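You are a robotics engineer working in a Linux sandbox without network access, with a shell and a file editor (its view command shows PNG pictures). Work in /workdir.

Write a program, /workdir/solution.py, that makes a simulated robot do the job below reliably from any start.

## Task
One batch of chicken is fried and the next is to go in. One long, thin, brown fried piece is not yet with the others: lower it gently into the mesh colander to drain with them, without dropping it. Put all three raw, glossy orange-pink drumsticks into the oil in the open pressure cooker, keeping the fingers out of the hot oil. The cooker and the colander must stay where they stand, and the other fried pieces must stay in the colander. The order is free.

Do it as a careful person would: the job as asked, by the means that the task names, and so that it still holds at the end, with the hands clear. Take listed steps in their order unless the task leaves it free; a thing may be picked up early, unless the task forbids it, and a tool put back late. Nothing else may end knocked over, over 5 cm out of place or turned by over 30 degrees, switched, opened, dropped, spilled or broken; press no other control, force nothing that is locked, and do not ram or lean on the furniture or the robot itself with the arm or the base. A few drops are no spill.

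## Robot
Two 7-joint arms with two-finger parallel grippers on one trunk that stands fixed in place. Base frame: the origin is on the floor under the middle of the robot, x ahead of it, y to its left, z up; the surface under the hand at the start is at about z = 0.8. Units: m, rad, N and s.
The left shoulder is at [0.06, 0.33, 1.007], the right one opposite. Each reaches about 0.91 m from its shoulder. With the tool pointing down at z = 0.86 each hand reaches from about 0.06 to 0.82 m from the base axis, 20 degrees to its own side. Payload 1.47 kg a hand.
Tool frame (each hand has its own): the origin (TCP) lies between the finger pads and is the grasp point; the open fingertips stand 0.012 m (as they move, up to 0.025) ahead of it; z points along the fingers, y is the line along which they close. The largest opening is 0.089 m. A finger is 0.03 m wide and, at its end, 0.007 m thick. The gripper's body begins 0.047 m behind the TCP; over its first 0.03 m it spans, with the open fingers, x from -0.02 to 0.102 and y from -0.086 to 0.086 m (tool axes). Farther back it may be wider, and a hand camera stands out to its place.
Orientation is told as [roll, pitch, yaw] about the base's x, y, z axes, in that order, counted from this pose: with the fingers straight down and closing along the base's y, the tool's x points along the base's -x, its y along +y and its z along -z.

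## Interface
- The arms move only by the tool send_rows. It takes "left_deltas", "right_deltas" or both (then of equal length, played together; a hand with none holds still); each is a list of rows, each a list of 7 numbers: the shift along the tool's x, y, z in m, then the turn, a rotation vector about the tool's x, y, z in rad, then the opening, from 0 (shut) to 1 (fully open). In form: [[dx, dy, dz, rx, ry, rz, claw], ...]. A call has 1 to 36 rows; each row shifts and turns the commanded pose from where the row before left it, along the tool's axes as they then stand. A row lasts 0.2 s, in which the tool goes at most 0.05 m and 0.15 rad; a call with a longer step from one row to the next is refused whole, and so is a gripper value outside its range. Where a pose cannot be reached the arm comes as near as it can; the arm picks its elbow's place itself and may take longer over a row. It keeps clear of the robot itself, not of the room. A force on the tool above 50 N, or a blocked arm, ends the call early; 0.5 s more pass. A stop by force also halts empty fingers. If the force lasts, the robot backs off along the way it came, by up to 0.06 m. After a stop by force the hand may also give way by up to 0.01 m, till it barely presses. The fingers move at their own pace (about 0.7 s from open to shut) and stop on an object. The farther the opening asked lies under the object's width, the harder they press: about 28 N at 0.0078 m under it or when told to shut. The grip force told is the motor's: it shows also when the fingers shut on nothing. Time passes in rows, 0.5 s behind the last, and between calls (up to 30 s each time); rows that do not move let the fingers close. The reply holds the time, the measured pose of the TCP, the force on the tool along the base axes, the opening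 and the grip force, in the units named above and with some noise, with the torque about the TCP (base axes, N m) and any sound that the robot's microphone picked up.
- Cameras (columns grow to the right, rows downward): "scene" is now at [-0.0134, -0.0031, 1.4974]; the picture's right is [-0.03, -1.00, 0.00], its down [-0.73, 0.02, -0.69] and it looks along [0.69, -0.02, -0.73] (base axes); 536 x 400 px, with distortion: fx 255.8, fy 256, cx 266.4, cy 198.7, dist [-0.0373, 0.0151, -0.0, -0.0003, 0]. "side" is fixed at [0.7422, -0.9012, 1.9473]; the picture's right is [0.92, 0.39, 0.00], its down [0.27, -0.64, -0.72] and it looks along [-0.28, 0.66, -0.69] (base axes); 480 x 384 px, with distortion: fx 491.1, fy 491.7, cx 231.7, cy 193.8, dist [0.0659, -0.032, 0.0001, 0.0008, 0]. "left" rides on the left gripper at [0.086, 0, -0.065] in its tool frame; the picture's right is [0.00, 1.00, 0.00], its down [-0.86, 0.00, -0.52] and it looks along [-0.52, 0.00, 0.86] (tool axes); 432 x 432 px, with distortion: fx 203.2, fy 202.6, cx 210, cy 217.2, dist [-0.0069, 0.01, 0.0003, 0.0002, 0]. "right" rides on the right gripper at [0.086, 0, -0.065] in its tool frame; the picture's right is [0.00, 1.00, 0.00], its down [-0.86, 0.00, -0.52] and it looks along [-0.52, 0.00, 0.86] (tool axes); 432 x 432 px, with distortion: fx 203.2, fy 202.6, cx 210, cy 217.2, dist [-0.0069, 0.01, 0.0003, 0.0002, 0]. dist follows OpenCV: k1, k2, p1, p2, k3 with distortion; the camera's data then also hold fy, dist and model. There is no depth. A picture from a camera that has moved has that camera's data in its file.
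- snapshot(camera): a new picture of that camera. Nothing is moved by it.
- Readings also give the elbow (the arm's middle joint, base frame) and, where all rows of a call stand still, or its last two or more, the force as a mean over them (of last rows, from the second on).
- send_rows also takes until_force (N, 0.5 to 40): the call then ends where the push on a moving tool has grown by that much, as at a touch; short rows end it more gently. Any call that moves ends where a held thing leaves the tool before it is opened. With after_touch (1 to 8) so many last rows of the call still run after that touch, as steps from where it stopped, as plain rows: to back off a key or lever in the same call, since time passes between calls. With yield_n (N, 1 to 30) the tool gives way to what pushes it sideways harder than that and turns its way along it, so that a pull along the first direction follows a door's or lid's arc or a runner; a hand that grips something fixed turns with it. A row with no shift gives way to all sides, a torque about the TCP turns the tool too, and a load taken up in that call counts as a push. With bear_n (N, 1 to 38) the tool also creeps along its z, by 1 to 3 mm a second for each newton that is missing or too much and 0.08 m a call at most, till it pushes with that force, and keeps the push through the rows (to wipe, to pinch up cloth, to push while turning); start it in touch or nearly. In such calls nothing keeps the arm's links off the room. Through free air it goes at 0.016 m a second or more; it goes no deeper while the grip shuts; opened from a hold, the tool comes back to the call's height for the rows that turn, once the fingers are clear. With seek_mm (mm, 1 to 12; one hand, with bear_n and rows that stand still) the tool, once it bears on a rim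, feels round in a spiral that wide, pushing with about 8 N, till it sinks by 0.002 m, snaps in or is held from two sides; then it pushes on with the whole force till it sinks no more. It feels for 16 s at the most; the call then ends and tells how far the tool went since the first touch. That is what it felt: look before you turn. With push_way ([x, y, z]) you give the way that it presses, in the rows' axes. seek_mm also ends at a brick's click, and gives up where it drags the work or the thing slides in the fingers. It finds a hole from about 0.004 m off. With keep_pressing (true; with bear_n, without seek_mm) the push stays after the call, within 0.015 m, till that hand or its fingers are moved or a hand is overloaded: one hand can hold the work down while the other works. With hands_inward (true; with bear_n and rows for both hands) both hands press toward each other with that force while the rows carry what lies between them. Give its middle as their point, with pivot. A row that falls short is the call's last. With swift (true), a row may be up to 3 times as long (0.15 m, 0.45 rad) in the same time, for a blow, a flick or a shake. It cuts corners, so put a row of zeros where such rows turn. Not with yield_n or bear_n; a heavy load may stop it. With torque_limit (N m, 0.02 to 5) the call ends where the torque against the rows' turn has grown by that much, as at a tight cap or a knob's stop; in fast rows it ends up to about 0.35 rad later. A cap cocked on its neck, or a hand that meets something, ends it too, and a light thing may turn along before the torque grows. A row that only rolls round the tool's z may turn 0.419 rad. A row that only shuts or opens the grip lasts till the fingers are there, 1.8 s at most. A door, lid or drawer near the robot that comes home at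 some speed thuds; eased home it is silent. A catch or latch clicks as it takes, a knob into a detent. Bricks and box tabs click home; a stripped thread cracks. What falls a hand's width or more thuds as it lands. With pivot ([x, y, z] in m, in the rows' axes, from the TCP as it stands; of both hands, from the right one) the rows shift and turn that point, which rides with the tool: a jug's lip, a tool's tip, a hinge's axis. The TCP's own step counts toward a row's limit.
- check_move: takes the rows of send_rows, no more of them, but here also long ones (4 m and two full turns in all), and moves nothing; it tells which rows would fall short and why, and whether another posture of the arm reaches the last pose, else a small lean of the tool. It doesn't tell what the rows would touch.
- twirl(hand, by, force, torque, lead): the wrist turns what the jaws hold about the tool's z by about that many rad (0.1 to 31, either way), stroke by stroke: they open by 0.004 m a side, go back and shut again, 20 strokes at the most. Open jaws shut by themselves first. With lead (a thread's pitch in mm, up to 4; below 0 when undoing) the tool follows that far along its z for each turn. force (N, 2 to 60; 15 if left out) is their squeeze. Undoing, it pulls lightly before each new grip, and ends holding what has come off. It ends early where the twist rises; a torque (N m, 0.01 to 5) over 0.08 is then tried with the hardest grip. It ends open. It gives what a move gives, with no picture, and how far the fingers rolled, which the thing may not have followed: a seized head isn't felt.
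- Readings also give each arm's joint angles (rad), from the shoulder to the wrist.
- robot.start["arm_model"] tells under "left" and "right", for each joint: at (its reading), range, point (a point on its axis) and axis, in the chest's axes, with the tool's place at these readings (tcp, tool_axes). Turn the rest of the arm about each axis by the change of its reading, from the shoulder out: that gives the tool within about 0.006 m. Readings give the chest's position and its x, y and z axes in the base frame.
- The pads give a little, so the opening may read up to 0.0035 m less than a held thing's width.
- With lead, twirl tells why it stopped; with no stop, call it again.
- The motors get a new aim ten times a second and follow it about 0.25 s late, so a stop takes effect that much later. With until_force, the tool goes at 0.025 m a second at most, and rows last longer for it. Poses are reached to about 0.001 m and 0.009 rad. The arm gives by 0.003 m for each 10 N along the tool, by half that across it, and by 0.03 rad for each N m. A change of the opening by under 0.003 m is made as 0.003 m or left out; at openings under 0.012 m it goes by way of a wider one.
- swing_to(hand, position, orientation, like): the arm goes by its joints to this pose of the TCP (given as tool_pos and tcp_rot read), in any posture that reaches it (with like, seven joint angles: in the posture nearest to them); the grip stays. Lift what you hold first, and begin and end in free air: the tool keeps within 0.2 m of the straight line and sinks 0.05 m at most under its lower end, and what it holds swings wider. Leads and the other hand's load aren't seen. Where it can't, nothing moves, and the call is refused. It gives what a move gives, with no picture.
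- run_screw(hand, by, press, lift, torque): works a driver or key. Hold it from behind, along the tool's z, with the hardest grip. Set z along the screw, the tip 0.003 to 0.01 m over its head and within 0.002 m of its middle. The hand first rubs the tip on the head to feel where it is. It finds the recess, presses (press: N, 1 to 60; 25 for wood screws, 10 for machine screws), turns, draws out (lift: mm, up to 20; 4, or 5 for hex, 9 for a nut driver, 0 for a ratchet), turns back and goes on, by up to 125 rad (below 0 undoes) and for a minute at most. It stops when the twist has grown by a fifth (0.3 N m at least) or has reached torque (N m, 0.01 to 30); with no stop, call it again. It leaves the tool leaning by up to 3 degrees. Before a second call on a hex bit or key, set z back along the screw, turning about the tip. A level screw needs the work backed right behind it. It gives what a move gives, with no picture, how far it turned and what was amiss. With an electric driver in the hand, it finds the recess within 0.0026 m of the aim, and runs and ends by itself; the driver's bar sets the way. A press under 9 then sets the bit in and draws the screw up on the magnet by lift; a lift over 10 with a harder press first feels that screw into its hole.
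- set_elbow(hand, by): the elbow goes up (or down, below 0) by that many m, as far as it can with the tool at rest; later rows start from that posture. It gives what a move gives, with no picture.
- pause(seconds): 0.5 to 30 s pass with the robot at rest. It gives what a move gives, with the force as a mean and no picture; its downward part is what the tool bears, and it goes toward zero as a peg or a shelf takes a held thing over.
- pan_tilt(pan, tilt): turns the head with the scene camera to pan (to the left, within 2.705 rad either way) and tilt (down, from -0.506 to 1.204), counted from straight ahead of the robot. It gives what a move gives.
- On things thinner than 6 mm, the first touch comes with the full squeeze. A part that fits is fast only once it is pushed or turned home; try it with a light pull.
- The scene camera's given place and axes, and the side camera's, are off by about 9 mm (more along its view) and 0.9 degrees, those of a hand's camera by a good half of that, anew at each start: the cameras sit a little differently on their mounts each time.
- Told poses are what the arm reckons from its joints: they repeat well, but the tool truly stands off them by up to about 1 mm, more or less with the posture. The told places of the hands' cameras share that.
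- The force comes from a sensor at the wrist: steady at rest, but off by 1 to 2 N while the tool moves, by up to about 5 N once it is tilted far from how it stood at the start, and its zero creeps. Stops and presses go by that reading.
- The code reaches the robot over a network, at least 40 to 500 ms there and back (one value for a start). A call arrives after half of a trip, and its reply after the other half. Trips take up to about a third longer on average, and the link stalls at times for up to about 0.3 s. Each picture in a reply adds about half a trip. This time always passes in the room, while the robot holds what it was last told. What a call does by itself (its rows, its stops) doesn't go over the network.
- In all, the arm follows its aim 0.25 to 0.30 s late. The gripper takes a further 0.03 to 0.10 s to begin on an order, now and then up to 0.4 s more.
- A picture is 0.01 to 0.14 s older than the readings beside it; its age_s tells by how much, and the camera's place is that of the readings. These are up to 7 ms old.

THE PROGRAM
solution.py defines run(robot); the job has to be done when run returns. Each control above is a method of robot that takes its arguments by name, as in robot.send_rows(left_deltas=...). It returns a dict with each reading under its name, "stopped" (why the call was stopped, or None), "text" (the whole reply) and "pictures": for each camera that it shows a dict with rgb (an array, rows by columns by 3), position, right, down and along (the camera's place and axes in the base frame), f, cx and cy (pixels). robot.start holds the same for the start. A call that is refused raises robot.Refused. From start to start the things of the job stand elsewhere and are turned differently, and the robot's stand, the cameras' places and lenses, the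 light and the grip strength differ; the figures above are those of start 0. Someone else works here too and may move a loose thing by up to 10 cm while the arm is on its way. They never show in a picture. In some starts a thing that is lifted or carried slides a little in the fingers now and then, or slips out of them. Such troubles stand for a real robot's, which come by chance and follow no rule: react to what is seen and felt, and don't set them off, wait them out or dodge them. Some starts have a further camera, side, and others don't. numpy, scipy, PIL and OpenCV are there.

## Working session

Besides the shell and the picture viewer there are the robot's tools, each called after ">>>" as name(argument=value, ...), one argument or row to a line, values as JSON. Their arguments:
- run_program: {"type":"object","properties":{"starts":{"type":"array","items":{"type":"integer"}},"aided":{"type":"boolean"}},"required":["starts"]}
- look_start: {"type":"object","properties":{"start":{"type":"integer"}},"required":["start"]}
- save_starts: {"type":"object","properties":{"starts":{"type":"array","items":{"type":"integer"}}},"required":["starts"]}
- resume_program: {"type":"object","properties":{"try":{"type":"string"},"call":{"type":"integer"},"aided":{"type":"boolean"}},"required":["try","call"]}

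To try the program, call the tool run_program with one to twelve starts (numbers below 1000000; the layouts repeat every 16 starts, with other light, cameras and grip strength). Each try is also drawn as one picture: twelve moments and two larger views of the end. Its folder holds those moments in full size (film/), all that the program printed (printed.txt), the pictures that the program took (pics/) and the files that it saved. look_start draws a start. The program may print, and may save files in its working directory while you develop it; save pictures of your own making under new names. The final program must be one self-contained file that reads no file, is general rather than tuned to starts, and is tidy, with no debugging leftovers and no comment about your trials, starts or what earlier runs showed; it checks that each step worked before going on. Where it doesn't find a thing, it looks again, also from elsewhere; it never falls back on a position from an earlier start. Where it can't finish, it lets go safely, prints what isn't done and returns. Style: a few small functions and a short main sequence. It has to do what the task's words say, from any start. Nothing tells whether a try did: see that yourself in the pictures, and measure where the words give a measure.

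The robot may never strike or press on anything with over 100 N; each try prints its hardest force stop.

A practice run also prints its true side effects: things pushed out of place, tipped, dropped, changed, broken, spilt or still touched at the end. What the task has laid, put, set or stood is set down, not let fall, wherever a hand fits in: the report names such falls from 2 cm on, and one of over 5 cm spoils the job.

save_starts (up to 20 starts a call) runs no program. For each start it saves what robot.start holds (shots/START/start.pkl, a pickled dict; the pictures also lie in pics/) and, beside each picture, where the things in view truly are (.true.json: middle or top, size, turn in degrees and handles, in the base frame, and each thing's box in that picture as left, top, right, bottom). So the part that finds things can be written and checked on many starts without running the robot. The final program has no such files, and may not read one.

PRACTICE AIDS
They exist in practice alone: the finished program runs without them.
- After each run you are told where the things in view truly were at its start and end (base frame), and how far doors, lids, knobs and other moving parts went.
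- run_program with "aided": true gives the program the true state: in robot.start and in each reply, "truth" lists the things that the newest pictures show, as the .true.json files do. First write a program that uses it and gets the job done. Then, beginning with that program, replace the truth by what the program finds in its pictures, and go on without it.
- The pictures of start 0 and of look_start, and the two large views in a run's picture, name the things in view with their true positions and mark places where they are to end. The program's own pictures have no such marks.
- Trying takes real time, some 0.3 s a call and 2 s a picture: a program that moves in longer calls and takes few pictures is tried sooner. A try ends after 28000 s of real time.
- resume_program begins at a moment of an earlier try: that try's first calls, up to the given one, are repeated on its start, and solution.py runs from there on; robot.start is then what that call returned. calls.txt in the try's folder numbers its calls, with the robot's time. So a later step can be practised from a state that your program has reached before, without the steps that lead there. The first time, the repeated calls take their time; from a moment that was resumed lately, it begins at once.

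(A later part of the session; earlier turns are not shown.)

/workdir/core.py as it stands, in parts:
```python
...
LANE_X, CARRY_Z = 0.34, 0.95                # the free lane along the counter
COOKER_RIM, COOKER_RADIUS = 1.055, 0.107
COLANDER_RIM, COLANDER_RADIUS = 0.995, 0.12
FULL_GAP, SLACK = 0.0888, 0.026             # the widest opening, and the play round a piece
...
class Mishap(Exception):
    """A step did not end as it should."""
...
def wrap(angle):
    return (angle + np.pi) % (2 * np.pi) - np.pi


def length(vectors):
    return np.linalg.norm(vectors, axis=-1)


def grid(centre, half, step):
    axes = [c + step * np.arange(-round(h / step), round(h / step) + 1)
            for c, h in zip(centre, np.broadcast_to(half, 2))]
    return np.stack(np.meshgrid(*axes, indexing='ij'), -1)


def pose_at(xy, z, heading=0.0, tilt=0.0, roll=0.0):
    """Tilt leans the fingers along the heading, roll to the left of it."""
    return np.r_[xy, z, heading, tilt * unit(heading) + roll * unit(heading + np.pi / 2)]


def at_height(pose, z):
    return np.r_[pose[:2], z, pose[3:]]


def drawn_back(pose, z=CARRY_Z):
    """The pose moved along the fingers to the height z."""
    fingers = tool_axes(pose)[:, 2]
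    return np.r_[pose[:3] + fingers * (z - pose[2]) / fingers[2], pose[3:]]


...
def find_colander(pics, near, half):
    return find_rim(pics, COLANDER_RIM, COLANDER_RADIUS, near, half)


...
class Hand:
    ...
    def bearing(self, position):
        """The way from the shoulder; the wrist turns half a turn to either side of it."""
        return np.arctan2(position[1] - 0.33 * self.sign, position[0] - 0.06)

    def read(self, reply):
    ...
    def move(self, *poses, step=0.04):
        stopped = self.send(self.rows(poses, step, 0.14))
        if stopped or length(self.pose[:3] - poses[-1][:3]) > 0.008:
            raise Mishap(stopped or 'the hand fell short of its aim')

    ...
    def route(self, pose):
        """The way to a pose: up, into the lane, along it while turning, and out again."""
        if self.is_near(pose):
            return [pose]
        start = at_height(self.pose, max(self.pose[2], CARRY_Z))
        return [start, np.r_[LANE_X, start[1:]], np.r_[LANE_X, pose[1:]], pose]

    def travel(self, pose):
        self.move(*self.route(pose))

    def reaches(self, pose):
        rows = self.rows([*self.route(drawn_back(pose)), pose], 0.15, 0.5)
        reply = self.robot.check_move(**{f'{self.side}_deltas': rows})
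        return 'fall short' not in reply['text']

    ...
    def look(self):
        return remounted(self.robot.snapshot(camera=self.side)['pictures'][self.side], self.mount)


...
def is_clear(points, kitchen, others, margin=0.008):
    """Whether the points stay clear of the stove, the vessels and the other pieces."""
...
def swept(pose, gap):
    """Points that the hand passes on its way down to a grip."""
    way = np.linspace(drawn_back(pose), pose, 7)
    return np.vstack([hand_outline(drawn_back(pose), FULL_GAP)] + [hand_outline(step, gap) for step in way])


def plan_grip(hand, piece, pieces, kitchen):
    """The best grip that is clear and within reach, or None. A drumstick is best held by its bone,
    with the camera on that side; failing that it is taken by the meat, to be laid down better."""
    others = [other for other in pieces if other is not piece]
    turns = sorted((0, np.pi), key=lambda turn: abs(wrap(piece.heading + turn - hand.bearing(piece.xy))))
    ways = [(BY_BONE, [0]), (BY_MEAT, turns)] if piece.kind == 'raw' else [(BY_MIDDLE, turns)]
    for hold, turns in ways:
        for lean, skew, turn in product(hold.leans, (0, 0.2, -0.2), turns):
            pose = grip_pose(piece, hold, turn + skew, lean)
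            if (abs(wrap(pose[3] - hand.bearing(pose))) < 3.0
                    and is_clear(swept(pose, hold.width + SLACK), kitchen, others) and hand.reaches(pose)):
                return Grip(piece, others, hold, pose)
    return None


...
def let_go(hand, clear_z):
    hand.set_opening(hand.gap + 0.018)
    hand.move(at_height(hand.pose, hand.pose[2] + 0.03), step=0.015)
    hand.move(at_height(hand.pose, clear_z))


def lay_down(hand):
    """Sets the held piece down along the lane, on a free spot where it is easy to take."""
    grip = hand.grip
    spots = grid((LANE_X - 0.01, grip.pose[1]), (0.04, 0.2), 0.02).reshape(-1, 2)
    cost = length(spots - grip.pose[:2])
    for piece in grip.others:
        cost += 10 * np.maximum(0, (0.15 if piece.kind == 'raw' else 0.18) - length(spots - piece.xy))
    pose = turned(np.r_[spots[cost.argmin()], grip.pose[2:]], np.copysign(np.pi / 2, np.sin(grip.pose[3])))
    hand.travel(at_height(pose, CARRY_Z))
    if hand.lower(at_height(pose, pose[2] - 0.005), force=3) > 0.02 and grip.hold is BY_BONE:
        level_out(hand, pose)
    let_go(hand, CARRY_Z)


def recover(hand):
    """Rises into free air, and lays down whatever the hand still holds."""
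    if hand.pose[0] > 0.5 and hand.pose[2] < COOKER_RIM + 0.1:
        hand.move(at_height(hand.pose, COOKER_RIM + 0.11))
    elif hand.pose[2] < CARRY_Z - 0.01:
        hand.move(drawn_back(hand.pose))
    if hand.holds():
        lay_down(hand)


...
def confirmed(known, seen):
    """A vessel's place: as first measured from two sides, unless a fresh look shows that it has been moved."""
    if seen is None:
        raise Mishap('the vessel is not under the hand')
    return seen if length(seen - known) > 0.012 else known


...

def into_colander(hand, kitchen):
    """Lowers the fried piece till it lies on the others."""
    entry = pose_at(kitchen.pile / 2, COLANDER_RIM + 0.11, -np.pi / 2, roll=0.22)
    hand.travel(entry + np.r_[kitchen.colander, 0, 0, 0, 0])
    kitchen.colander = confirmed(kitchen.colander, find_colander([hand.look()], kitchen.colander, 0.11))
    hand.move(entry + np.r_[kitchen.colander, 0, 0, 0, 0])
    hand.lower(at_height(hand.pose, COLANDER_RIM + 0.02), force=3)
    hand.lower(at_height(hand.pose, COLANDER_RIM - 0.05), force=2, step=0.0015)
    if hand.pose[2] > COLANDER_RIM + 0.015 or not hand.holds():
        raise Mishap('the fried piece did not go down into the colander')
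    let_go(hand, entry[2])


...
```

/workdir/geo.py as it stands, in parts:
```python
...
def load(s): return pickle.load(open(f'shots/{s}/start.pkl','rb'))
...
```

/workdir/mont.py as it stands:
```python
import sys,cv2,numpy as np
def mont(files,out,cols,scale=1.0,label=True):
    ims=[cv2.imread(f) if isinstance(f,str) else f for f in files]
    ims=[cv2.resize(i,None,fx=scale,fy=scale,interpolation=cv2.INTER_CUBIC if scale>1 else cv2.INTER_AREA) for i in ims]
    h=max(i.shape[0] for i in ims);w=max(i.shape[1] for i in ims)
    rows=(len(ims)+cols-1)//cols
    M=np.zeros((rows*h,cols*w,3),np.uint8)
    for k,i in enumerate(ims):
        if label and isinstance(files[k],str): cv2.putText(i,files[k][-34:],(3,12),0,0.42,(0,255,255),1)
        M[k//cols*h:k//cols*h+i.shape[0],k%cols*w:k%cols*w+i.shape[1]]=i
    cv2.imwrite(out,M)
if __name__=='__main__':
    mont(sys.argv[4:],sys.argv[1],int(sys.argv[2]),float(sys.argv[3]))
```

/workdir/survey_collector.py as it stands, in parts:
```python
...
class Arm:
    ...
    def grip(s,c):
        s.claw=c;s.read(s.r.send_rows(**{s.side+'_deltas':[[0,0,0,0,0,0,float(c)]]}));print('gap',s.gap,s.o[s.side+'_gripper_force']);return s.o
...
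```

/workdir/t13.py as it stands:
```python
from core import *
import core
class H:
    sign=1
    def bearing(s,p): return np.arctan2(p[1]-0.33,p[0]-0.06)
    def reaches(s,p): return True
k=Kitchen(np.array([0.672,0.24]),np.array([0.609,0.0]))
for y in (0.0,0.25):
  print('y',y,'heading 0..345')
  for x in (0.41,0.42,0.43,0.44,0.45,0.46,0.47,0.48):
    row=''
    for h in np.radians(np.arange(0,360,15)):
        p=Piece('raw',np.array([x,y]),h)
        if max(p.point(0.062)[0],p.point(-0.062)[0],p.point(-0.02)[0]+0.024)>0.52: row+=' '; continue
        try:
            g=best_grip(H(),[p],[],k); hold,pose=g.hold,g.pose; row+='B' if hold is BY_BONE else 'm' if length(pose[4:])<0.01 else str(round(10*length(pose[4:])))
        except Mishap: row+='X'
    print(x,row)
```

```bash
cd /workdir; tail -32 runs/026_start3009/log.txt | cut -c1-260; tail -12 runs/026_start3009/calls.txt | cut -c1-300
```

```text
[104 193s]   l 18  [0.615 0.29  1.195] [-0.    0.55  3.14] gap 0.0888 0.0 F [-0.1 -0.3 -0.6] j7 -0.005  
[105 193s] meat_in -> arr(803, 2) 
[105 193s] count_frying -> 3 
[107 200s]   r 12  [ 0.36  -0.2    1.199] [ 0.   -0.   -3.14] gap 0.0888 0.0 F [-0.1 -0.3  0. ] j7 0.244  
[108 200s] find_pieces -> [fried[ 0.35  -0.265]@67] 
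[109 200s] best_grip -> G(fried[ 0.35  -0.265]@67 hold0.0 [ 0.35  -0.265  0.831  1.168  0.     0.   ]) 
[110 204s]   r 12  [ 0.351 -0.266  0.95 ] [ 0.    0.   -1.98] gap 0.0888 0.0 F [ 0.1 -0.3  0.1] j7 -0.967  
[111 204s] find_pieces -> [fried[ 0.35  -0.263]@67] 
[112 204s] best_grip -> G(fried[ 0.35  -0.263]@67 hold0.0 [ 0.35  -0.263  0.831  1.162  0.     0.   ]) 
[113 205s]   r 3  [ 0.349 -0.263  0.886] [ 0.    0.   -1.97] gap 0.0589 0.1 F [-0.5 -1.   0. ] j7 -0.967  
[114 208s]   r 11 uf [ 0.35  -0.264  0.831] [ 0.    0.   -1.98] gap 0.0589 0.0 F [ 0.  -0.4 -0.1] j7 -0.958  
[122 219s]   r 1  [ 0.351 -0.264  0.832] [ 0.   -0.01 -1.98] gap 0.0345 1.1 F [ 0.  -0.9  0. ] j7 -0.946  
[123 220s]   r 1  [ 0.351 -0.264  0.832] [ 0.   -0.01 -1.98] gap 0.0331 6.0 F [ 0.2 -1.   0.3] j7 -0.946  
[124 222s]   r 5  [ 0.349 -0.264  0.95 ] [ 0.    0.   -1.98] gap 0.0331 6.4 F [ 0.4 -0.5 -0.7] j7 -0.956  
[124 222s] take -> None 
[125 229s]   r 31  [0.612 0.05  1.105] [-0.22 -0.    1.57] gap 0.0331 6.4 F [-0.2 -0.3 -1. ] j7 1.948  
[126 229s] find_rim -> [0.608 0.05 ] 
[127 231s]   r 1  [0.612 0.052 1.105] [-0.21 -0.    1.56] gap 0.0331 6.3 F [ 0.2 -0.3 -0.9] j7 1.969  
[128 236s]   r 18 uf [0.612 0.052 1.014] [-0.22 -0.    1.57] gap 0.0331 5.7 F [ 0.2 -0.5 -0.5] j7 1.881  
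[129 239s]   r 36 uf [0.612 0.051 0.997] [-0.21 -0.    1.56] gap 0.0331 6.4 F [ 0.  -0.3 -0.9] j7 1.868 stopped in row 15 (right hand): the force on the tool changed by as much as was asked; the commanded pose now  
[131 242s]   r 2  [0.612 0.051 1.027] [-0.21 -0.    1.56] gap 0.0508 0.1 F [-0.2 -0.6  0. ] j7 1.887  
[132 243s]   r 2  [0.612 0.053 1.106] [-0.22 -0.    1.57] gap 0.0508 0.1 F [-0.1 -0.4 -0.1] j7 1.972  
[132 243s] into_colander -> None 
[133 244s]   r 2  [0.611 0.052 1.119] [-0.22 -0.    1.57] gap 0.0508 0.1 F [ 0.  -0.5 -0.3] j7 2.039  
[134 245s]   r 2  [0.611 0.052 1.12 ] [-0.22 -0.    1.57] gap 0.0508 0.0 F [-0.3 -0.1 -0.2] j7 2.037  
[135 246s]   r 2  [0.61  0.052 1.121] [-0.22 -0.    1.57] gap 0.0508 0.1 F [ 0.1 -0.5  0. ] j7 2.037  
[136 246s]   r 2  [0.61  0.051 1.122] [-0.22 -0.    1.57] gap 0.0508 0.0 F [-0.1 -0.3 -0.5] j7 2.037  
[137 247s]   r 2  [0.61  0.051 1.123] [-0.22 -0.    1.57] gap 0.0508 0.0 F [-0.2 -0.6 -0.2] j7 2.037  
[138 248s]   r 2  [0.61  0.051 1.125] [-0.22 -0.    1.57] gap 0.0508 0.0 F [ 0.  -0.3 -0.3] j7 2.039  
[139 249s]   r 2  [0.609 0.051 1.126] [-0.22 -0.01  1.57] gap 0.0508 0.0 F [-0.3 -0.3 -0.2] j7 2.037  
[140 250s]   r 1  [0.608 0.05  1.127] [-0.22 -0.01  1.57] gap 0.0508 0.1 F [-0.3 -0.4 -0.5] j7 2.044  
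[141 251s]   r 1  [0.608 0.049 1.129] [-0.23 -0.01  1.57] gap 0.0508 0.0 F [-0.2 -0.4 -0.5] j7 2.051  
130 240.7 s send_rows
131 241.7 s send_rows
132 242.8 s send_rows
133 243.7 s send_rows
134 244.6 s send_rows
135 245.5 s send_rows
136 246.3 s send_rows
137 247.2 s send_rows
138 248.0 s send_rows
139 248.9 s send_rows
140 250.0 s send_rows
141 251.1 s send_rows
```

View /workdir/runs/026_start3009/film.png

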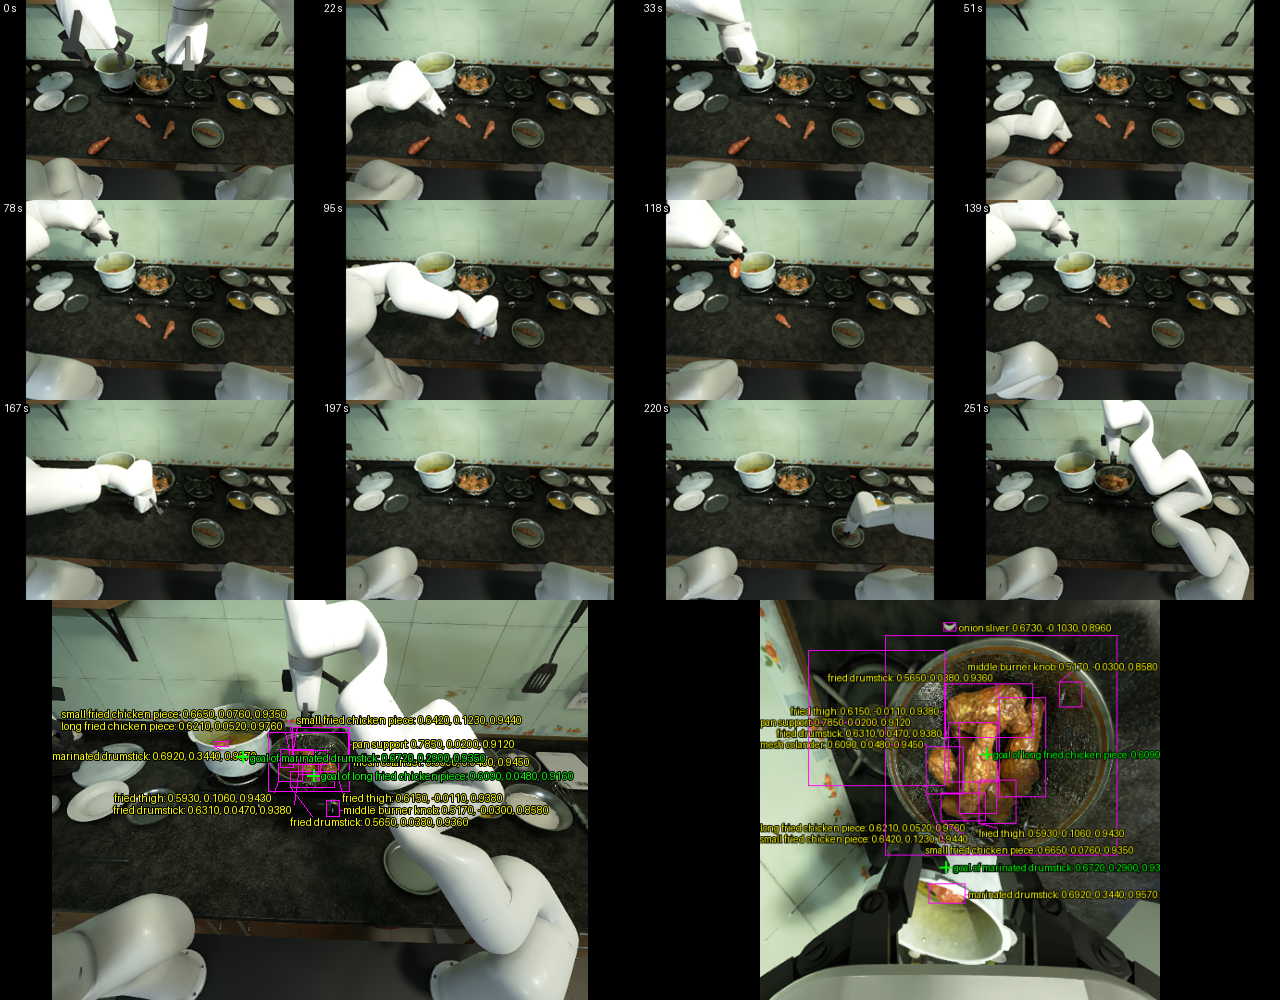

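```bash
cd /workdir; for d in runs/026_*; do echo $d; grep -A4 "cooker_slot" $d/log.txt | grep -E "cooker_slot| uf " | sed -E 's/gap.*F/F/; s/j7 [-0-9.]+//' | cut -c1-140; grep -E "count_frying|meat_in" $d/log.txt | tr '\n' ' ' | sed -E 's/\[[0-9]+ [0-9]+s\]//g'; echo; done
```

```text
runs/026_start3008
[40 61s] cooker_slot -> [0.035 0.042 1.006 0.    0.55  0.357] 
[42 70s]   l 31 uf [0.71  0.333 1.003] [-0.39  0.53  3.04] F [-0.2 -0.3 -0.4]   
[93 145s] cooker_slot -> [ 0.028 -0.047  1.006 -0.15   0.49  -0.435] 
[95 154s]   l 30 uf [0.702 0.243 1.008] [0.4  0.53 3.11] F [-0.1 -0.6 -0.5]   
[144 230s] cooker_slot -> [ 0.015 -0.002  0.998 -0.15   0.544 -0.082] 
[146 239s]   l 32 uf [0.69  0.286 1.005] [0.   0.56 2.99] F [-0.1 -0.4 -0.5]  stopped in row 32 (left hand): the force on the tool changed b
 meat_in -> arr(1275, 2)   meat_in -> arr(249, 2)   count_frying -> 1   meat_in -> arr(475, 2)   count_frying -> 2   meat_in -> arr(779, 2)   count_frying -> 3  
runs/026_start3009
[40 60s] cooker_slot -> [0.035 0.042 1.006 0.    0.55  0.357] 
[42 68s]   l 30 uf [0.711 0.333 1.006] [-0.4   0.54  3.03] F [ 0.6 -0.8 -1.4]   
[70 120s] cooker_slot -> [ 0.028 -0.047  1.006 -0.15   0.49  -0.435] 
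[72 129s]   l 30 uf [0.702 0.242 1.016] [0.4  0.54 3.11] F [-0.5 -0.4 -0.6]  stopped in row 30 (left hand): the force on the tool changed by
[98 174s] cooker_slot -> [0.015 0.    0.998 0.    0.55  0.   ] 
[100 185s]   l 32 uf [0.69  0.289 0.999] [ 0.01  0.54 -3.14] F [ 0.5 -0.7 -0.1]   
 meat_in -> arr(1289, 2)   meat_in -> arr(278, 2)   count_frying -> 1   meat_in -> arr(491, 2)   count_frying -> 2   meat_in -> arr(803, 2)   count_frying -> 3  
runs/026_start3010
[40 76s] cooker_slot -> [0.035 0.042 1.006 0.    0.55  0.357] 
[42 86s]   l 30 uf [0.708 0.233 1.006] [-0.39  0.54  3.03] F [-0.5  0.7 -0.4]   
[70 144s] cooker_slot -> [ 0.035 -0.042  1.006  0.     0.55  -0.357] 
[72 155s]   l 31 uf [0.706 0.148 1.006] [ 0.39  0.54 -3.03] F [-0.5  0.9 -0.7]   
[98 206s] cooker_slot -> [0.015 0.    0.998 0.    0.55  0.   ] 
[100 216s]   l 32 uf [0.69  0.19  1.005] [ 0.    0.55 -3.14] F [-0.4  0.7 -0.5]  stopped in row 32 (left hand): the force on the tool change
 meat_in -> arr(1239, 2)   meat_in -> arr(272, 2)   count_frying -> 1   meat_in -> arr(485, 2)   count_frying -> 2   meat_in -> arr(745, 2)   count_frying -> 3  
runs/026_start3011
[41 78s] cooker_slot -> [0.035 0.042 1.006 0.    0.55  0.357] 
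[43 88s]   l 30 uf [0.71  0.234 1.007] [-0.4   0.54  3.03] F [ 0.5  0.4 -0.9]   
[70 139s] cooker_slot -> [ 0.021 -0.05   1.006 -0.3    0.42  -0.504] 
[72 149s]   l 30 uf [0.696 0.14  1.007] [0.4  0.54 2.96] F [ 0.3  0.  -1.2]   
[121 246s] cooker_slot -> [ 0.016  0.001  0.999 -0.3    0.541 -0.114] 
[123 255s]   l 31 uf [0.691 0.194 1.004] [-0.06  0.55  2.82] F [ 0.6  0.2 -1.4]  stopped in row 31 (left hand): the force on the tool change
 meat_in -> arr(1234, 2)   meat_in -> arr(263, 2)   count_frying -> 1   meat_in -> arr(469, 2)   count_frying -> 2   meat_in -> arr(725, 2)   count_frying -> 3  
runs/026_start3012
[40 65s] cooker_slot -> [0.035 0.042 1.006 0.    0.55  0.357] 
[42 73s]   l 31 uf [0.707 0.282 1.006] [-0.4   0.53  3.03] F [1.2 0.  1.5]   
[70 126s] cooker_slot -> [ 0.035 -0.042  1.006  0.     0.55  -0.357] 
[72 136s]   l 30 uf [0.709 0.196 1.004] [ 0.4   0.54 -3.04] F [0.2 0.6 1.8]   
[98 178s] cooker_slot -> [0.015 0.    0.998 0.    0.55  0.   ] 
[100 188s]   l 32 uf [0.688 0.24  1.004] [ 0.    0.55 -3.14] F [ 0.   0.5 -0.9]  stopped in row 32 (left hand): the force on the tool change
 meat_in -> arr(1264, 2)   meat_in -> arr(253, 2)   count_frying -> 1   meat_in -> arr(471, 2)   count_frying -> 2   meat_in -> arr(773, 2)   count_frying -> 3  
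runs/026_start3013
[42 60s] cooker_slot -> [0.035 0.042 1.006 0.    0.55  0.357] 
[44 69s]   l 31 uf [0.707 0.334 1.002] [-0.39  0.53  3.03] F [-0.3  0.6 -0.7]   
[73 113s] cooker_slot -> [ 0.035 -0.042  1.006  0.     0.55  -0.357] 
[75 122s]   l 30 uf [0.706 0.251 1.006] [ 0.4   0.54 -3.04] F [-0.2  0.  -1.2]   
[129 204s] cooker_slot -> [0.015 0.    0.998 0.    0.55  0.   ] 
[131 214s]   l 32 uf [0.686 0.292 0.996] [ 0.    0.55 -3.14] F [ 0.3  0.4 -0.1]   
 meat_in -> arr(1274, 2)   meat_in -> arr(262, 2)   count_frying -> 1   meat_in -> arr(507, 2)   count_frying -> 2   meat_in -> arr(757, 2)   count_frying -> 3  
runs/026_start3014
[40 62s] cooker_slot -> [0.035 0.042 1.006 0.    0.55  0.357] 
[42 72s]   l 30 uf [0.708 0.233 1.006] [-0.4   0.54  3.03] F [-0.1  1.9 -0.7]   
[69 114s] cooker_slot -> [ 0.035 -0.042  1.006  0.     0.55  -0.357] 
[71 123s]   l 31 uf [0.71  0.148 1.006] [ 0.4   0.54 -3.03] F [-1.9  0.4  0.9]   
[120 206s] cooker_slot -> [0.015 0.002 0.998 0.15  0.544 0.082] 
[122 215s]   l 32 uf [0.689 0.192 1.003] [ 0.    0.55 -2.99] F [-0.8  1.3  0.3]  stopped in row 32 (left hand): the force on the tool change
 meat_in -> arr(1260, 2)   meat_in -> arr(276, 2)   count_frying -> 1   meat_in -> arr(500, 2)   count_frying -> 2   meat_in -> arr(794, 2)   count_frying -> 3  
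runs/026_start3015
[40 67s] cooker_slot -> [0.035 0.042 1.006 0.    0.55  0.357] 
[42 76s]   l 30 uf [0.709 0.231 1.006] [-0.4   0.54  3.04] F [-0.5 -0.6 -0.7]   
[69 125s] cooker_slot -> [ 0.035 -0.042  1.006  0.     0.55  -0.357] 
[71 135s]   l 31 uf [0.707 0.147 1.005] [ 0.39  0.54 -3.04] F [-0.7 -0.4 -1.2]   
[97 181s] cooker_slot -> [0.015 0.    0.998 0.    0.55  0.   ] 
[99 191s]   l 32 uf [0.689 0.19  1.004] [-0.    0.55  3.14] F [-0.3 -0.6 -0.9]  stopped in row 32 (left hand): the force on the tool changed
 meat_in -> arr(1245, 2)   meat_in -> arr(263, 2)   count_frying -> 1   meat_in -> arr(482, 2)   count_frying -> 2   meat_in -> arr(739, 2)   count_frying -> 3  
```

```bash
cd /workdir; python - <<'E'
import json,glob
seen={}
for s in range(16):
    yc=None; th=[]
    for f in glob.glob(f'shots/{s}/pics/*.true.json'):
        d=json.load(open(f)); d=d if isinstance(d,list) else d.get('things',d)
        th+=d
    yc=[t for t in th if t['name']=='mesh colander'][0]['centre'][1]
    for t in th:
        if 'centre' in t and not t['name'].startswith(('mari','long')):
            seen.setdefault(t['name'],set()).add((round(t['centre'][0],2),round(t['centre'][1]-yc,2),round(t['centre'][2],3),tuple(t.get('size',())),t.get('yaw')))
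for k,v in seen.items(): print(k,sorted(v)[:3])
E
ls runs/026_start3013/pics | head -50; grep -n "find_pieces" runs/026_start3013/log.txt | head
```

```text
000_left.json
000_left.png
000_right.json
000_right.png
000_scene.json
000_scene.png
000_side.json
000_side.png
002_right.json
002_right.png
005_right.json
005_right.png
007_right.json
007_right.png
011_left.json
011_left.png
014_left.json
014_left.png
016_left.json
016_left.png
019_left.json
019_left.png
021_left.json
021_left.png
023_left.json
023_left.png
031_left.json
031_left.png
051_left.json
051_left.png
060_left.json
060_left.png
062_left.json
062_left.png
069_left.json
069_left.png
089_left.json
089_left.png
098_left.json
098_left.png
100_left.json
100_left.png
106_left.json
106_left.png
132_left.json
132_left.png
136_left.json
136_left.png
154_left.json
154_left.png
16:[19 34s] find_pieces -> [raw[0.242 0.379]@-152, raw[0.333 0.242]@-25, fried[ 0.353 -0.047]@67, raw[0.397 0.42 ]@-67] 
21:[26 37s] find_pieces -> [raw[0.333 0.242]@-25] 
42:[51 83s] find_pieces -> [raw[0.242 0.379]@-152, fried[ 0.353 -0.047]@67, raw[0.397 0.419]@-67] 
47:[57 87s] find_pieces -> [raw[0.397 0.42 ]@-67] 
69:[82 136s] find_pieces -> [raw[0.242 0.379]@-152, fried[ 0.353 -0.047]@67] 
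74:[87 140s] find_pieces -> [raw[0.241 0.383]@-154] 
90:[110 176s] find_pieces -> [raw[0.293 0.366]@-86, fried[ 0.353 -0.047]@67] 
93:[113 180s] find_pieces -> [raw[0.292 0.368]@-89] 
114:[139 231s] find_pieces -> [fried[ 0.353 -0.054]@68] 
117:[142 234s] find_pieces -> [fried[ 0.352 -0.05 ]@67] Traceback (most recent call last):
  File "<stdin>", line 8, in <module>
IndexError: list index out of range
```

```bash
cd /workdir; python - <<'E'
import json,glob
seen={}
for s in range(36):
    yc=None; th=[]
    for f in glob.glob(f'shots/{s}/pics/*.true.json'):
        d=json.load(open(f)); d=d if isinstance(d,list) else d.get('things',d)
        th+=d
    c=[t for t in th if t['name']=='mesh colander']
    if not c: continue
    yc=c[0]['centre'][1]
    for t in th:
        if 'centre' in t and not t['name'].startswith(('mari','long')):
            seen.setdefault(t['name'],set()).add((round(t['centre'][0],2),round(t['centre'][1]-yc,2),round(t['centre'][2],3),tuple(t.get('size',())),t.get('yaw')))
for k,v in seen.items(): print(k,sorted(v)[:3])
E
python mont.py v/a.png 3 1.0 runs/026_start3013/pics/011_left.png runs/026_start3013/pics/023_left.png runs/026_start3013/pics/060_left.png
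```

```text
fried drumstick [(0.56, -0.01, 0.936, (0.135, 0.053, 0.042), -90.0), (0.63, -0.0, 0.938, (0.108, 0.08, 0.046), -90.0)]
fried thigh [(0.59, 0.06, 0.943, (0.074, 0.063, 0.056), -90.0), (0.61, -0.06, 0.938, (0.064, 0.107, 0.047), -90.0)]
middle burner knob [(0.52, -0.08, 0.858, (), None)]
mesh colander [(0.61, 0.0, 0.945, (0.244, 0.244, 0.101), -90.0)]
right burner knob [(0.51, -0.24, 0.858, (), None)]
pressure cooker [(0.66, 0.3, 0.993, (0.463, 0.251, 0.125), -83.0)]
left burner knob [(0.53, 0.15, 0.858, (), None)]
small fried chicken piece [(0.64, 0.07, 0.944, (0.042, 0.069, 0.049), -89.0), (0.67, 0.03, 0.935, (0.08, 0.07, 0.04), -90.0)]
pan support [(0.63, -0.29, 0.912, (0.208, 0.208, 0.035), -94.0), (0.65, 0.24, 0.912, (0.208, 0.208, 0.035), -87.0)]
steel plate [(0.35, -0.11, 0.811, (0.182, 0.173, 0.022), -90.0), (0.35, -0.1, 0.811, (0.182, 0.173, 0.022), -90.0), (0.35, -0.06, 0.811, (0.182, 0.173, 0.022), -90.0)]
```

View /workdir/v/a.png

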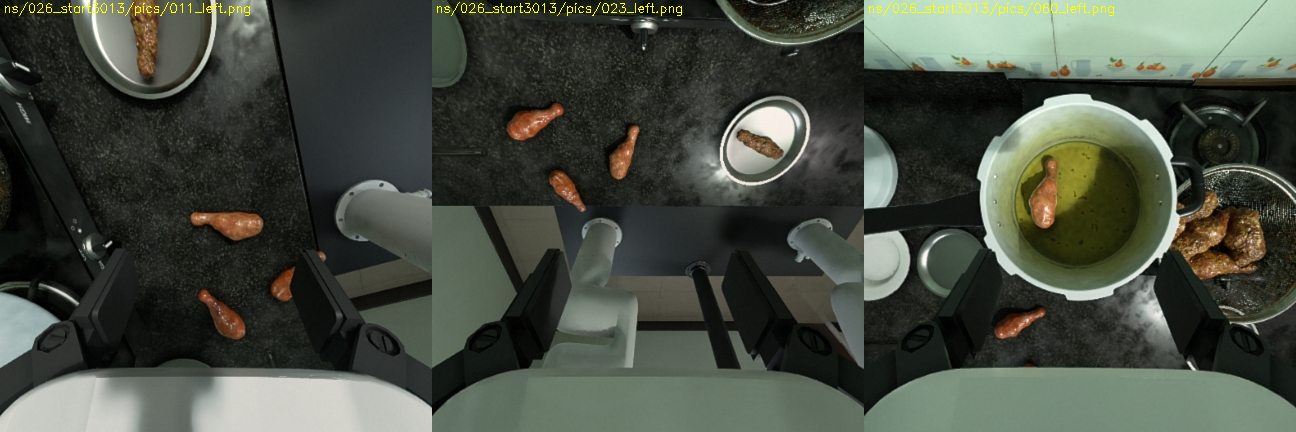

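```bash
cd /workdir; python - <<'E'
s=open('core.py').read()
def rep(a,b):
    global s
    assert s.count(a)==1,(s.count(a),a)
    s=s.replace(a,b)
rep('''    if hand.pose[0] > 0.5 and hand.pose[2] < COOKER_RIM + 0.1:
        hand.move(at_height(hand.pose, COOKER_RIM + 0.11))
''','''    rim = COOKER_RIM if hand.side == 'left' else COLANDER_RIM
    if hand.pose[0] > 0.5 and hand.pose[2] < rim + 0.09:
        hand.move(at_height(hand.pose, rim + 0.11))
''')
rep('''    def reaches(self, pose):
        rows = self.rows([*self.route(drawn_back(pose)), pose], 0.15, 0.5)
''','''    def reaches(self, pose, *onward):
        rows = self.rows([*self.route(pose), *onward], 0.15, 0.5)
''')
rep('''            if (abs(wrap(pose[3] - hand.bearing(pose))) < 3.0
                    and is_clear(swept(pose, hold.width + SLACK), kitchen, others) and hand.reaches(pose)):
''','''            if (abs(wrap(pose[3] - hand.bearing(pose))) < 3.0
                    and is_clear(swept(pose, hold.width + SLACK), kitchen, others)
                    and hand.reaches(drawn_back(pose), pose)):
''')
rep('''    spots = grid((LANE_X - 0.01, grip.pose[1]), (0.04, 0.2), 0.02).reshape(-1, 2)
    cost = length(spots - grip.pose[:2])
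''','''    spots = grid((LANE_X - 0.01, grip.pose[1]), (0.04, 0.2), 0.02).reshape(-1, 2)
    aside = abs(spots[:, 1] - 0.2 * hand.sign)
    spots = spots[aside < max(0.2, abs(grip.pose[1] - 0.2 * hand.sign) + 0.01)]
    cost = length(spots - grip.pose[:2])
''')
rep('''def into_colander(hand, kitchen):
    """Lowers the fried piece till it lies on the others."""
    entry = pose_at(kitchen.pile / 2, COLANDER_RIM + 0.11, -np.pi / 2, roll=0.22)
    hand.travel(entry + np.r_[kitchen.colander, 0, 0, 0, 0])
    kitchen.colander = confirmed(kitchen.colander, find_colander([hand.look()], kitchen.colander, 0.11))
    hand.move(entry + np.r_[kitchen.colander, 0, 0, 0, 0])
''','''def over_colander(hand, kitchen):
    """The pose above the fried pieces, leaning no more than the arm needs to get there."""
    for roll in (0.22, 0.36, 0.5):
        pose = pose_at(kitchen.colander + kitchen.pile / 2, COLANDER_RIM + 0.11, -np.pi / 2, roll=roll)
        if hand.reaches(pose):
            return pose
    raise Mishap('the colander is out of reach')


def into_colander(hand, kitchen):
    """Lowers the fried piece till it lies on the others."""
    hand.travel(over_colander(hand, kitchen))
    kitchen.colander = confirmed(kitchen.colander, find_colander([hand.look()], kitchen.colander, 0.11))
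    hand.travel(over_colander(hand, kitchen))
''')
rep("let_go(hand, entry[2])","let_go(hand, COLANDER_RIM + 0.11)")
open('core.py','w').write(s)
E
sed -i 's/def reaches(s,p)/def reaches(s,*p)/' t13.py
cat core.py dev.py > solution.py; python -c "import core"; for d in runs/026_*; do echo $d $(grep -c "best_grip" $d/log.txt) $(grep -c "take ->" $d/log.txt) $(grep -c MISHAP $d/log.txt); done; grep -h "take ->" -B3 runs/026_*/log.txt | grep -v "^--" | cut -c1-150 | head -60
```

```text
runs/026_start3008 12 6 0
runs/026_start3009 8 4 0
runs/026_start3010 8 4 0
runs/026_start3011 10 5 0
runs/026_start3012 8 4 0
runs/026_start3013 10 5 0
runs/026_start3014 10 5 0
runs/026_start3015 8 4 0
[36 52s]   l 1  [0.298 0.279 0.826] [ 0.    0.   -2.31] gap 0.0224 6.2 F [-0.3 -0.4 -0.1] j7 0.866  
[37 54s]   l 1  [0.298 0.279 0.826] [ 0.    0.   -2.31] gap 0.0221 16.7 F [-0.4  0.1  0. ] j7 0.864  
[38 55s]   l 5  [0.298 0.281 0.949] [ 0.    0.   -2.31] gap 0.0221 16.0 F [-0.2  0.  -1.4] j7 0.867  
[38 55s] take -> None 
[56 89s]   l 11 uf [0.391 0.118 0.822] [0.   0.   2.11] gap 0.0723 0.1 F [-0.2  0.   0.1] j7 -0.466  
[65 100s]   l 1  [0.39  0.118 0.823] [0.   0.   2.11] gap 0.0465 6.1 F [-0.9  0.3  3.4] j7 -0.463  
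[66 102s]   l 6  [0.389 0.118 0.949] [0.   0.   2.12] gap 0.0465 6.3 F [-0.4  0.  -0.9] j7 -0.456  
[66 102s] take -> None 
[89 136s]   l 1  [0.37  0.063 0.826] [-0.   -0.    1.62] gap 0.0215 3.9 F [-0.5 -0.2  0.2] j7 -0.806  
[90 138s]   l 1  [0.37  0.063 0.826] [-0.   -0.    1.62] gap 0.0208 14.5 F [-0.4  0.   0.4] j7 -0.806  
[91 140s]   l 5  [0.37  0.064 0.95 ] [0.   0.   1.61] gap 0.0208 14.8 F [-0.1 -0.1 -1. ] j7 -0.834  
[91 140s] take -> None 
[108 174s]   l 11 uf [ 0.384 -0.088  0.823] [-0.   -0.    2.76] gap 0.0716 0.0 F [-0.3  0.1  0. ] j7 0.864  
[117 185s]   l 1  [ 0.384 -0.088  0.824] [ 0.   -0.    2.76] gap 0.0469 6.1 F [-0.5 -0.1  1. ] j7 0.862  
[118 187s]   l 6  [ 0.384 -0.087  0.949] [-0.   -0.    2.76] gap 0.0469 6.9 F [-0.2  0.3 -1.4] j7 0.735  
[118 187s] take -> None 
[140 222s]   l 1  [ 0.368 -0.144  0.827] [-0.   -0.    1.57] gap 0.0221 3.8 F [-0.1 -0.1  0.2] j7 -0.986  
[141 223s]   l 1  [ 0.368 -0.144  0.827] [-0.   -0.    1.57] gap 0.0211 16.5 F [-0.2  0.   0.2] j7 -0.986  
[142 225s]   l 5  [ 0.368 -0.141  0.95 ] [0.   0.   1.57] gap 0.0211 16.8 F [-0.3 -0.1 -1.2] j7 -0.892  
[142 225s] take -> None 
[168 271s]   r 1  [ 0.35  -0.329  0.831] [-0.   -0.   -1.97] gap 0.0343 1.2 F [0.  0.2 0.5] j7 -1.147  
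[169 272s]   r 1  [ 0.35  -0.329  0.831] [-0.   -0.   -1.97] gap 0.0337 7.1 F [-0.1  0.1  0.6] j7 -1.147  
[170 273s]   r 5  [ 0.349 -0.33   0.95 ] [ 0.    0.   -1.98] gap 0.0337 6.8 F [ 0.   0.4 -0.5] j7 -1.134  
[170 273s] take -> None 
[36 53s]   l 1  [0.284 0.296 0.826] [-0.    0.    2.46] gap 0.0216 3.4 F [ 0.  -0.4  0.1] j7 -0.517  
[37 54s]   l 1  [0.284 0.296 0.826] [-0.    0.    2.46] gap 0.0207 21.8 F [ 0.3  0.2 -0.1] j7 -0.517  
[38 55s]   l 5  [0.283 0.297 0.949] [0.   0.   2.46] gap 0.0207 22.1 F [ 0.  -0.1 -2. ] j7 -0.531  
[38 55s] take -> None 
[65 107s]   l 1  [ 0.323 -0.029  0.826] [ 0.    0.   -0.46] gap 0.0216 3.6 F [ 0.1 -0.1 -0.1] j7 -2.635  
[66 108s]   l 1  [ 0.323 -0.029  0.826] [ 0.    0.   -0.46] gap 0.0205 21.7 F [0.1 0.2 0.1] j7 -2.634  
[67 110s]   l 5  [ 0.323 -0.029  0.95 ] [-0.    0.   -0.46] gap 0.0207 16.2 F [ 0.4 -0.4 -1.4] j7 -2.67  
[67 110s] take -> None 
[94 164s]   l 1  [0.385 0.077 0.825] [0.   0.   0.83] gap 0.0216 4.0 F [-0.6  0.6  2.6] j7 -1.614  
[95 166s]   l 1  [0.385 0.077 0.825] [0.   0.   0.83] gap 0.0207 22.3 F [-0.8  0.8  3.1] j7 -1.616  
[96 167s]   l 6  [0.384 0.077 0.949] [-0.    0.    0.82] gap 0.0207 22.9 F [-0.1  0.  -1.2] j7 -1.737  
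[96 167s] take -> None 
[122 219s]   r 1  [ 0.351 -0.264  0.832] [ 0.   -0.01 -1.98] gap 0.0345 1.1 F [ 0.  -0.9  0. ] j7 -0.946  
[123 220s]   r 1  [ 0.351 -0.264  0.832] [ 0.   -0.01 -1.98] gap 0.0331 6.0 F [ 0.2 -1.   0.3] j7 -0.946  
[124 222s]   r 5  [ 0.349 -0.264  0.95 ] [ 0.    0.   -1.98] gap 0.0331 6.4 F [ 0.4 -0.5 -0.7] j7 -0.956  
[124 222s] take -> None 
[36 65s]   l 1  [0.282 0.042 0.826] [0.   0.   1.16] gap 0.022 3.8 F [-0.3  0.2  0. ] j7 -1.079  
[37 67s]   l 1  [0.282 0.042 0.826] [0.   0.   1.16] gap 0.0215 13.8 F [-0.3  0.5  0.4] j7 -1.079  
[38 69s]   l 5  [0.281 0.043 0.951] [-0.    0.01  1.17] gap 0.0215 14.2 F [ 0.  -0.1 -1.3] j7 -1.1  
[38 69s] take -> None 
[65 131s]   l 1  [ 0.284 -0.052  0.826] [-0.    0.   -0.18] gap 0.0215 3.8 F [-0.1  0.7  0.1] j7 -2.286  
[66 132s]   l 1  [ 0.284 -0.052  0.826] [-0.    0.   -0.18] gap 0.0208 14.5 F [-0.2  0.8  0.2] j7 -2.286  
[67 134s]   l 5  [ 0.283 -0.052  0.95 ] [ 0.01  0.   -0.18] gap 0.0208 13.5 F [-0.1  0.4 -1.2] j7 -2.272  
[67 134s] take -> None 
[94 195s]   l 1  [0.367 0.313 0.827] [0.   0.   1.29] gap 0.0215 2.1 F [-0.3  0.2  0.3] j7 -1.607  
[95 197s]   l 1  [0.367 0.313 0.827] [0.   0.   1.29] gap 0.0208 15.2 F [ 0.  -0.1  0.2] j7 -1.609  
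[96 199s]   l 5  [0.367 0.314 0.95 ] [0.   0.   1.29] gap 0.0208 14.3 F [-0.1  0.  -1.2] j7 -1.593  
[96 199s] take -> None 
[122 259s]   r 1  [ 0.351 -0.308  0.831] [ 0.    0.   -1.97] gap 0.0345 1.3 F [ 0.   0.2 -0.1] j7 -1.082  
[123 260s]   r 1  [ 0.351 -0.308  0.832] [ 0.    0.   -1.97] gap 0.0335 4.5 F [-0.1  0.2  0.2] j7 -1.082  
[124 262s]   r 5  [ 0.351 -0.308  0.95 ] [ 0.    0.   -1.98] gap 0.0335 4.7 F [-0.3  0.2 -1.5] j7 -1.084  
[124 262s] take -> None 
[36 64s]   l 1  [0.223 0.132 0.826] [-0.    0.   -0.04] gap 0.0217 4.1 F [-0.2  0.3  0. ] j7 -2.218  
[37 66s]   l 1  [0.223 0.132 0.826] [-0.    0.   -0.04] gap 0.0208 15.8 F [ 0.   0.  -0.2] j7 -2.218  
[38 68s]   l 5  [0.222 0.132 0.949] [ 0.    0.   -0.04] gap 0.0208 15.9 F [ 0.2  0.  -1.6] j7 -2.21  
[38 68s] take -> None 
```

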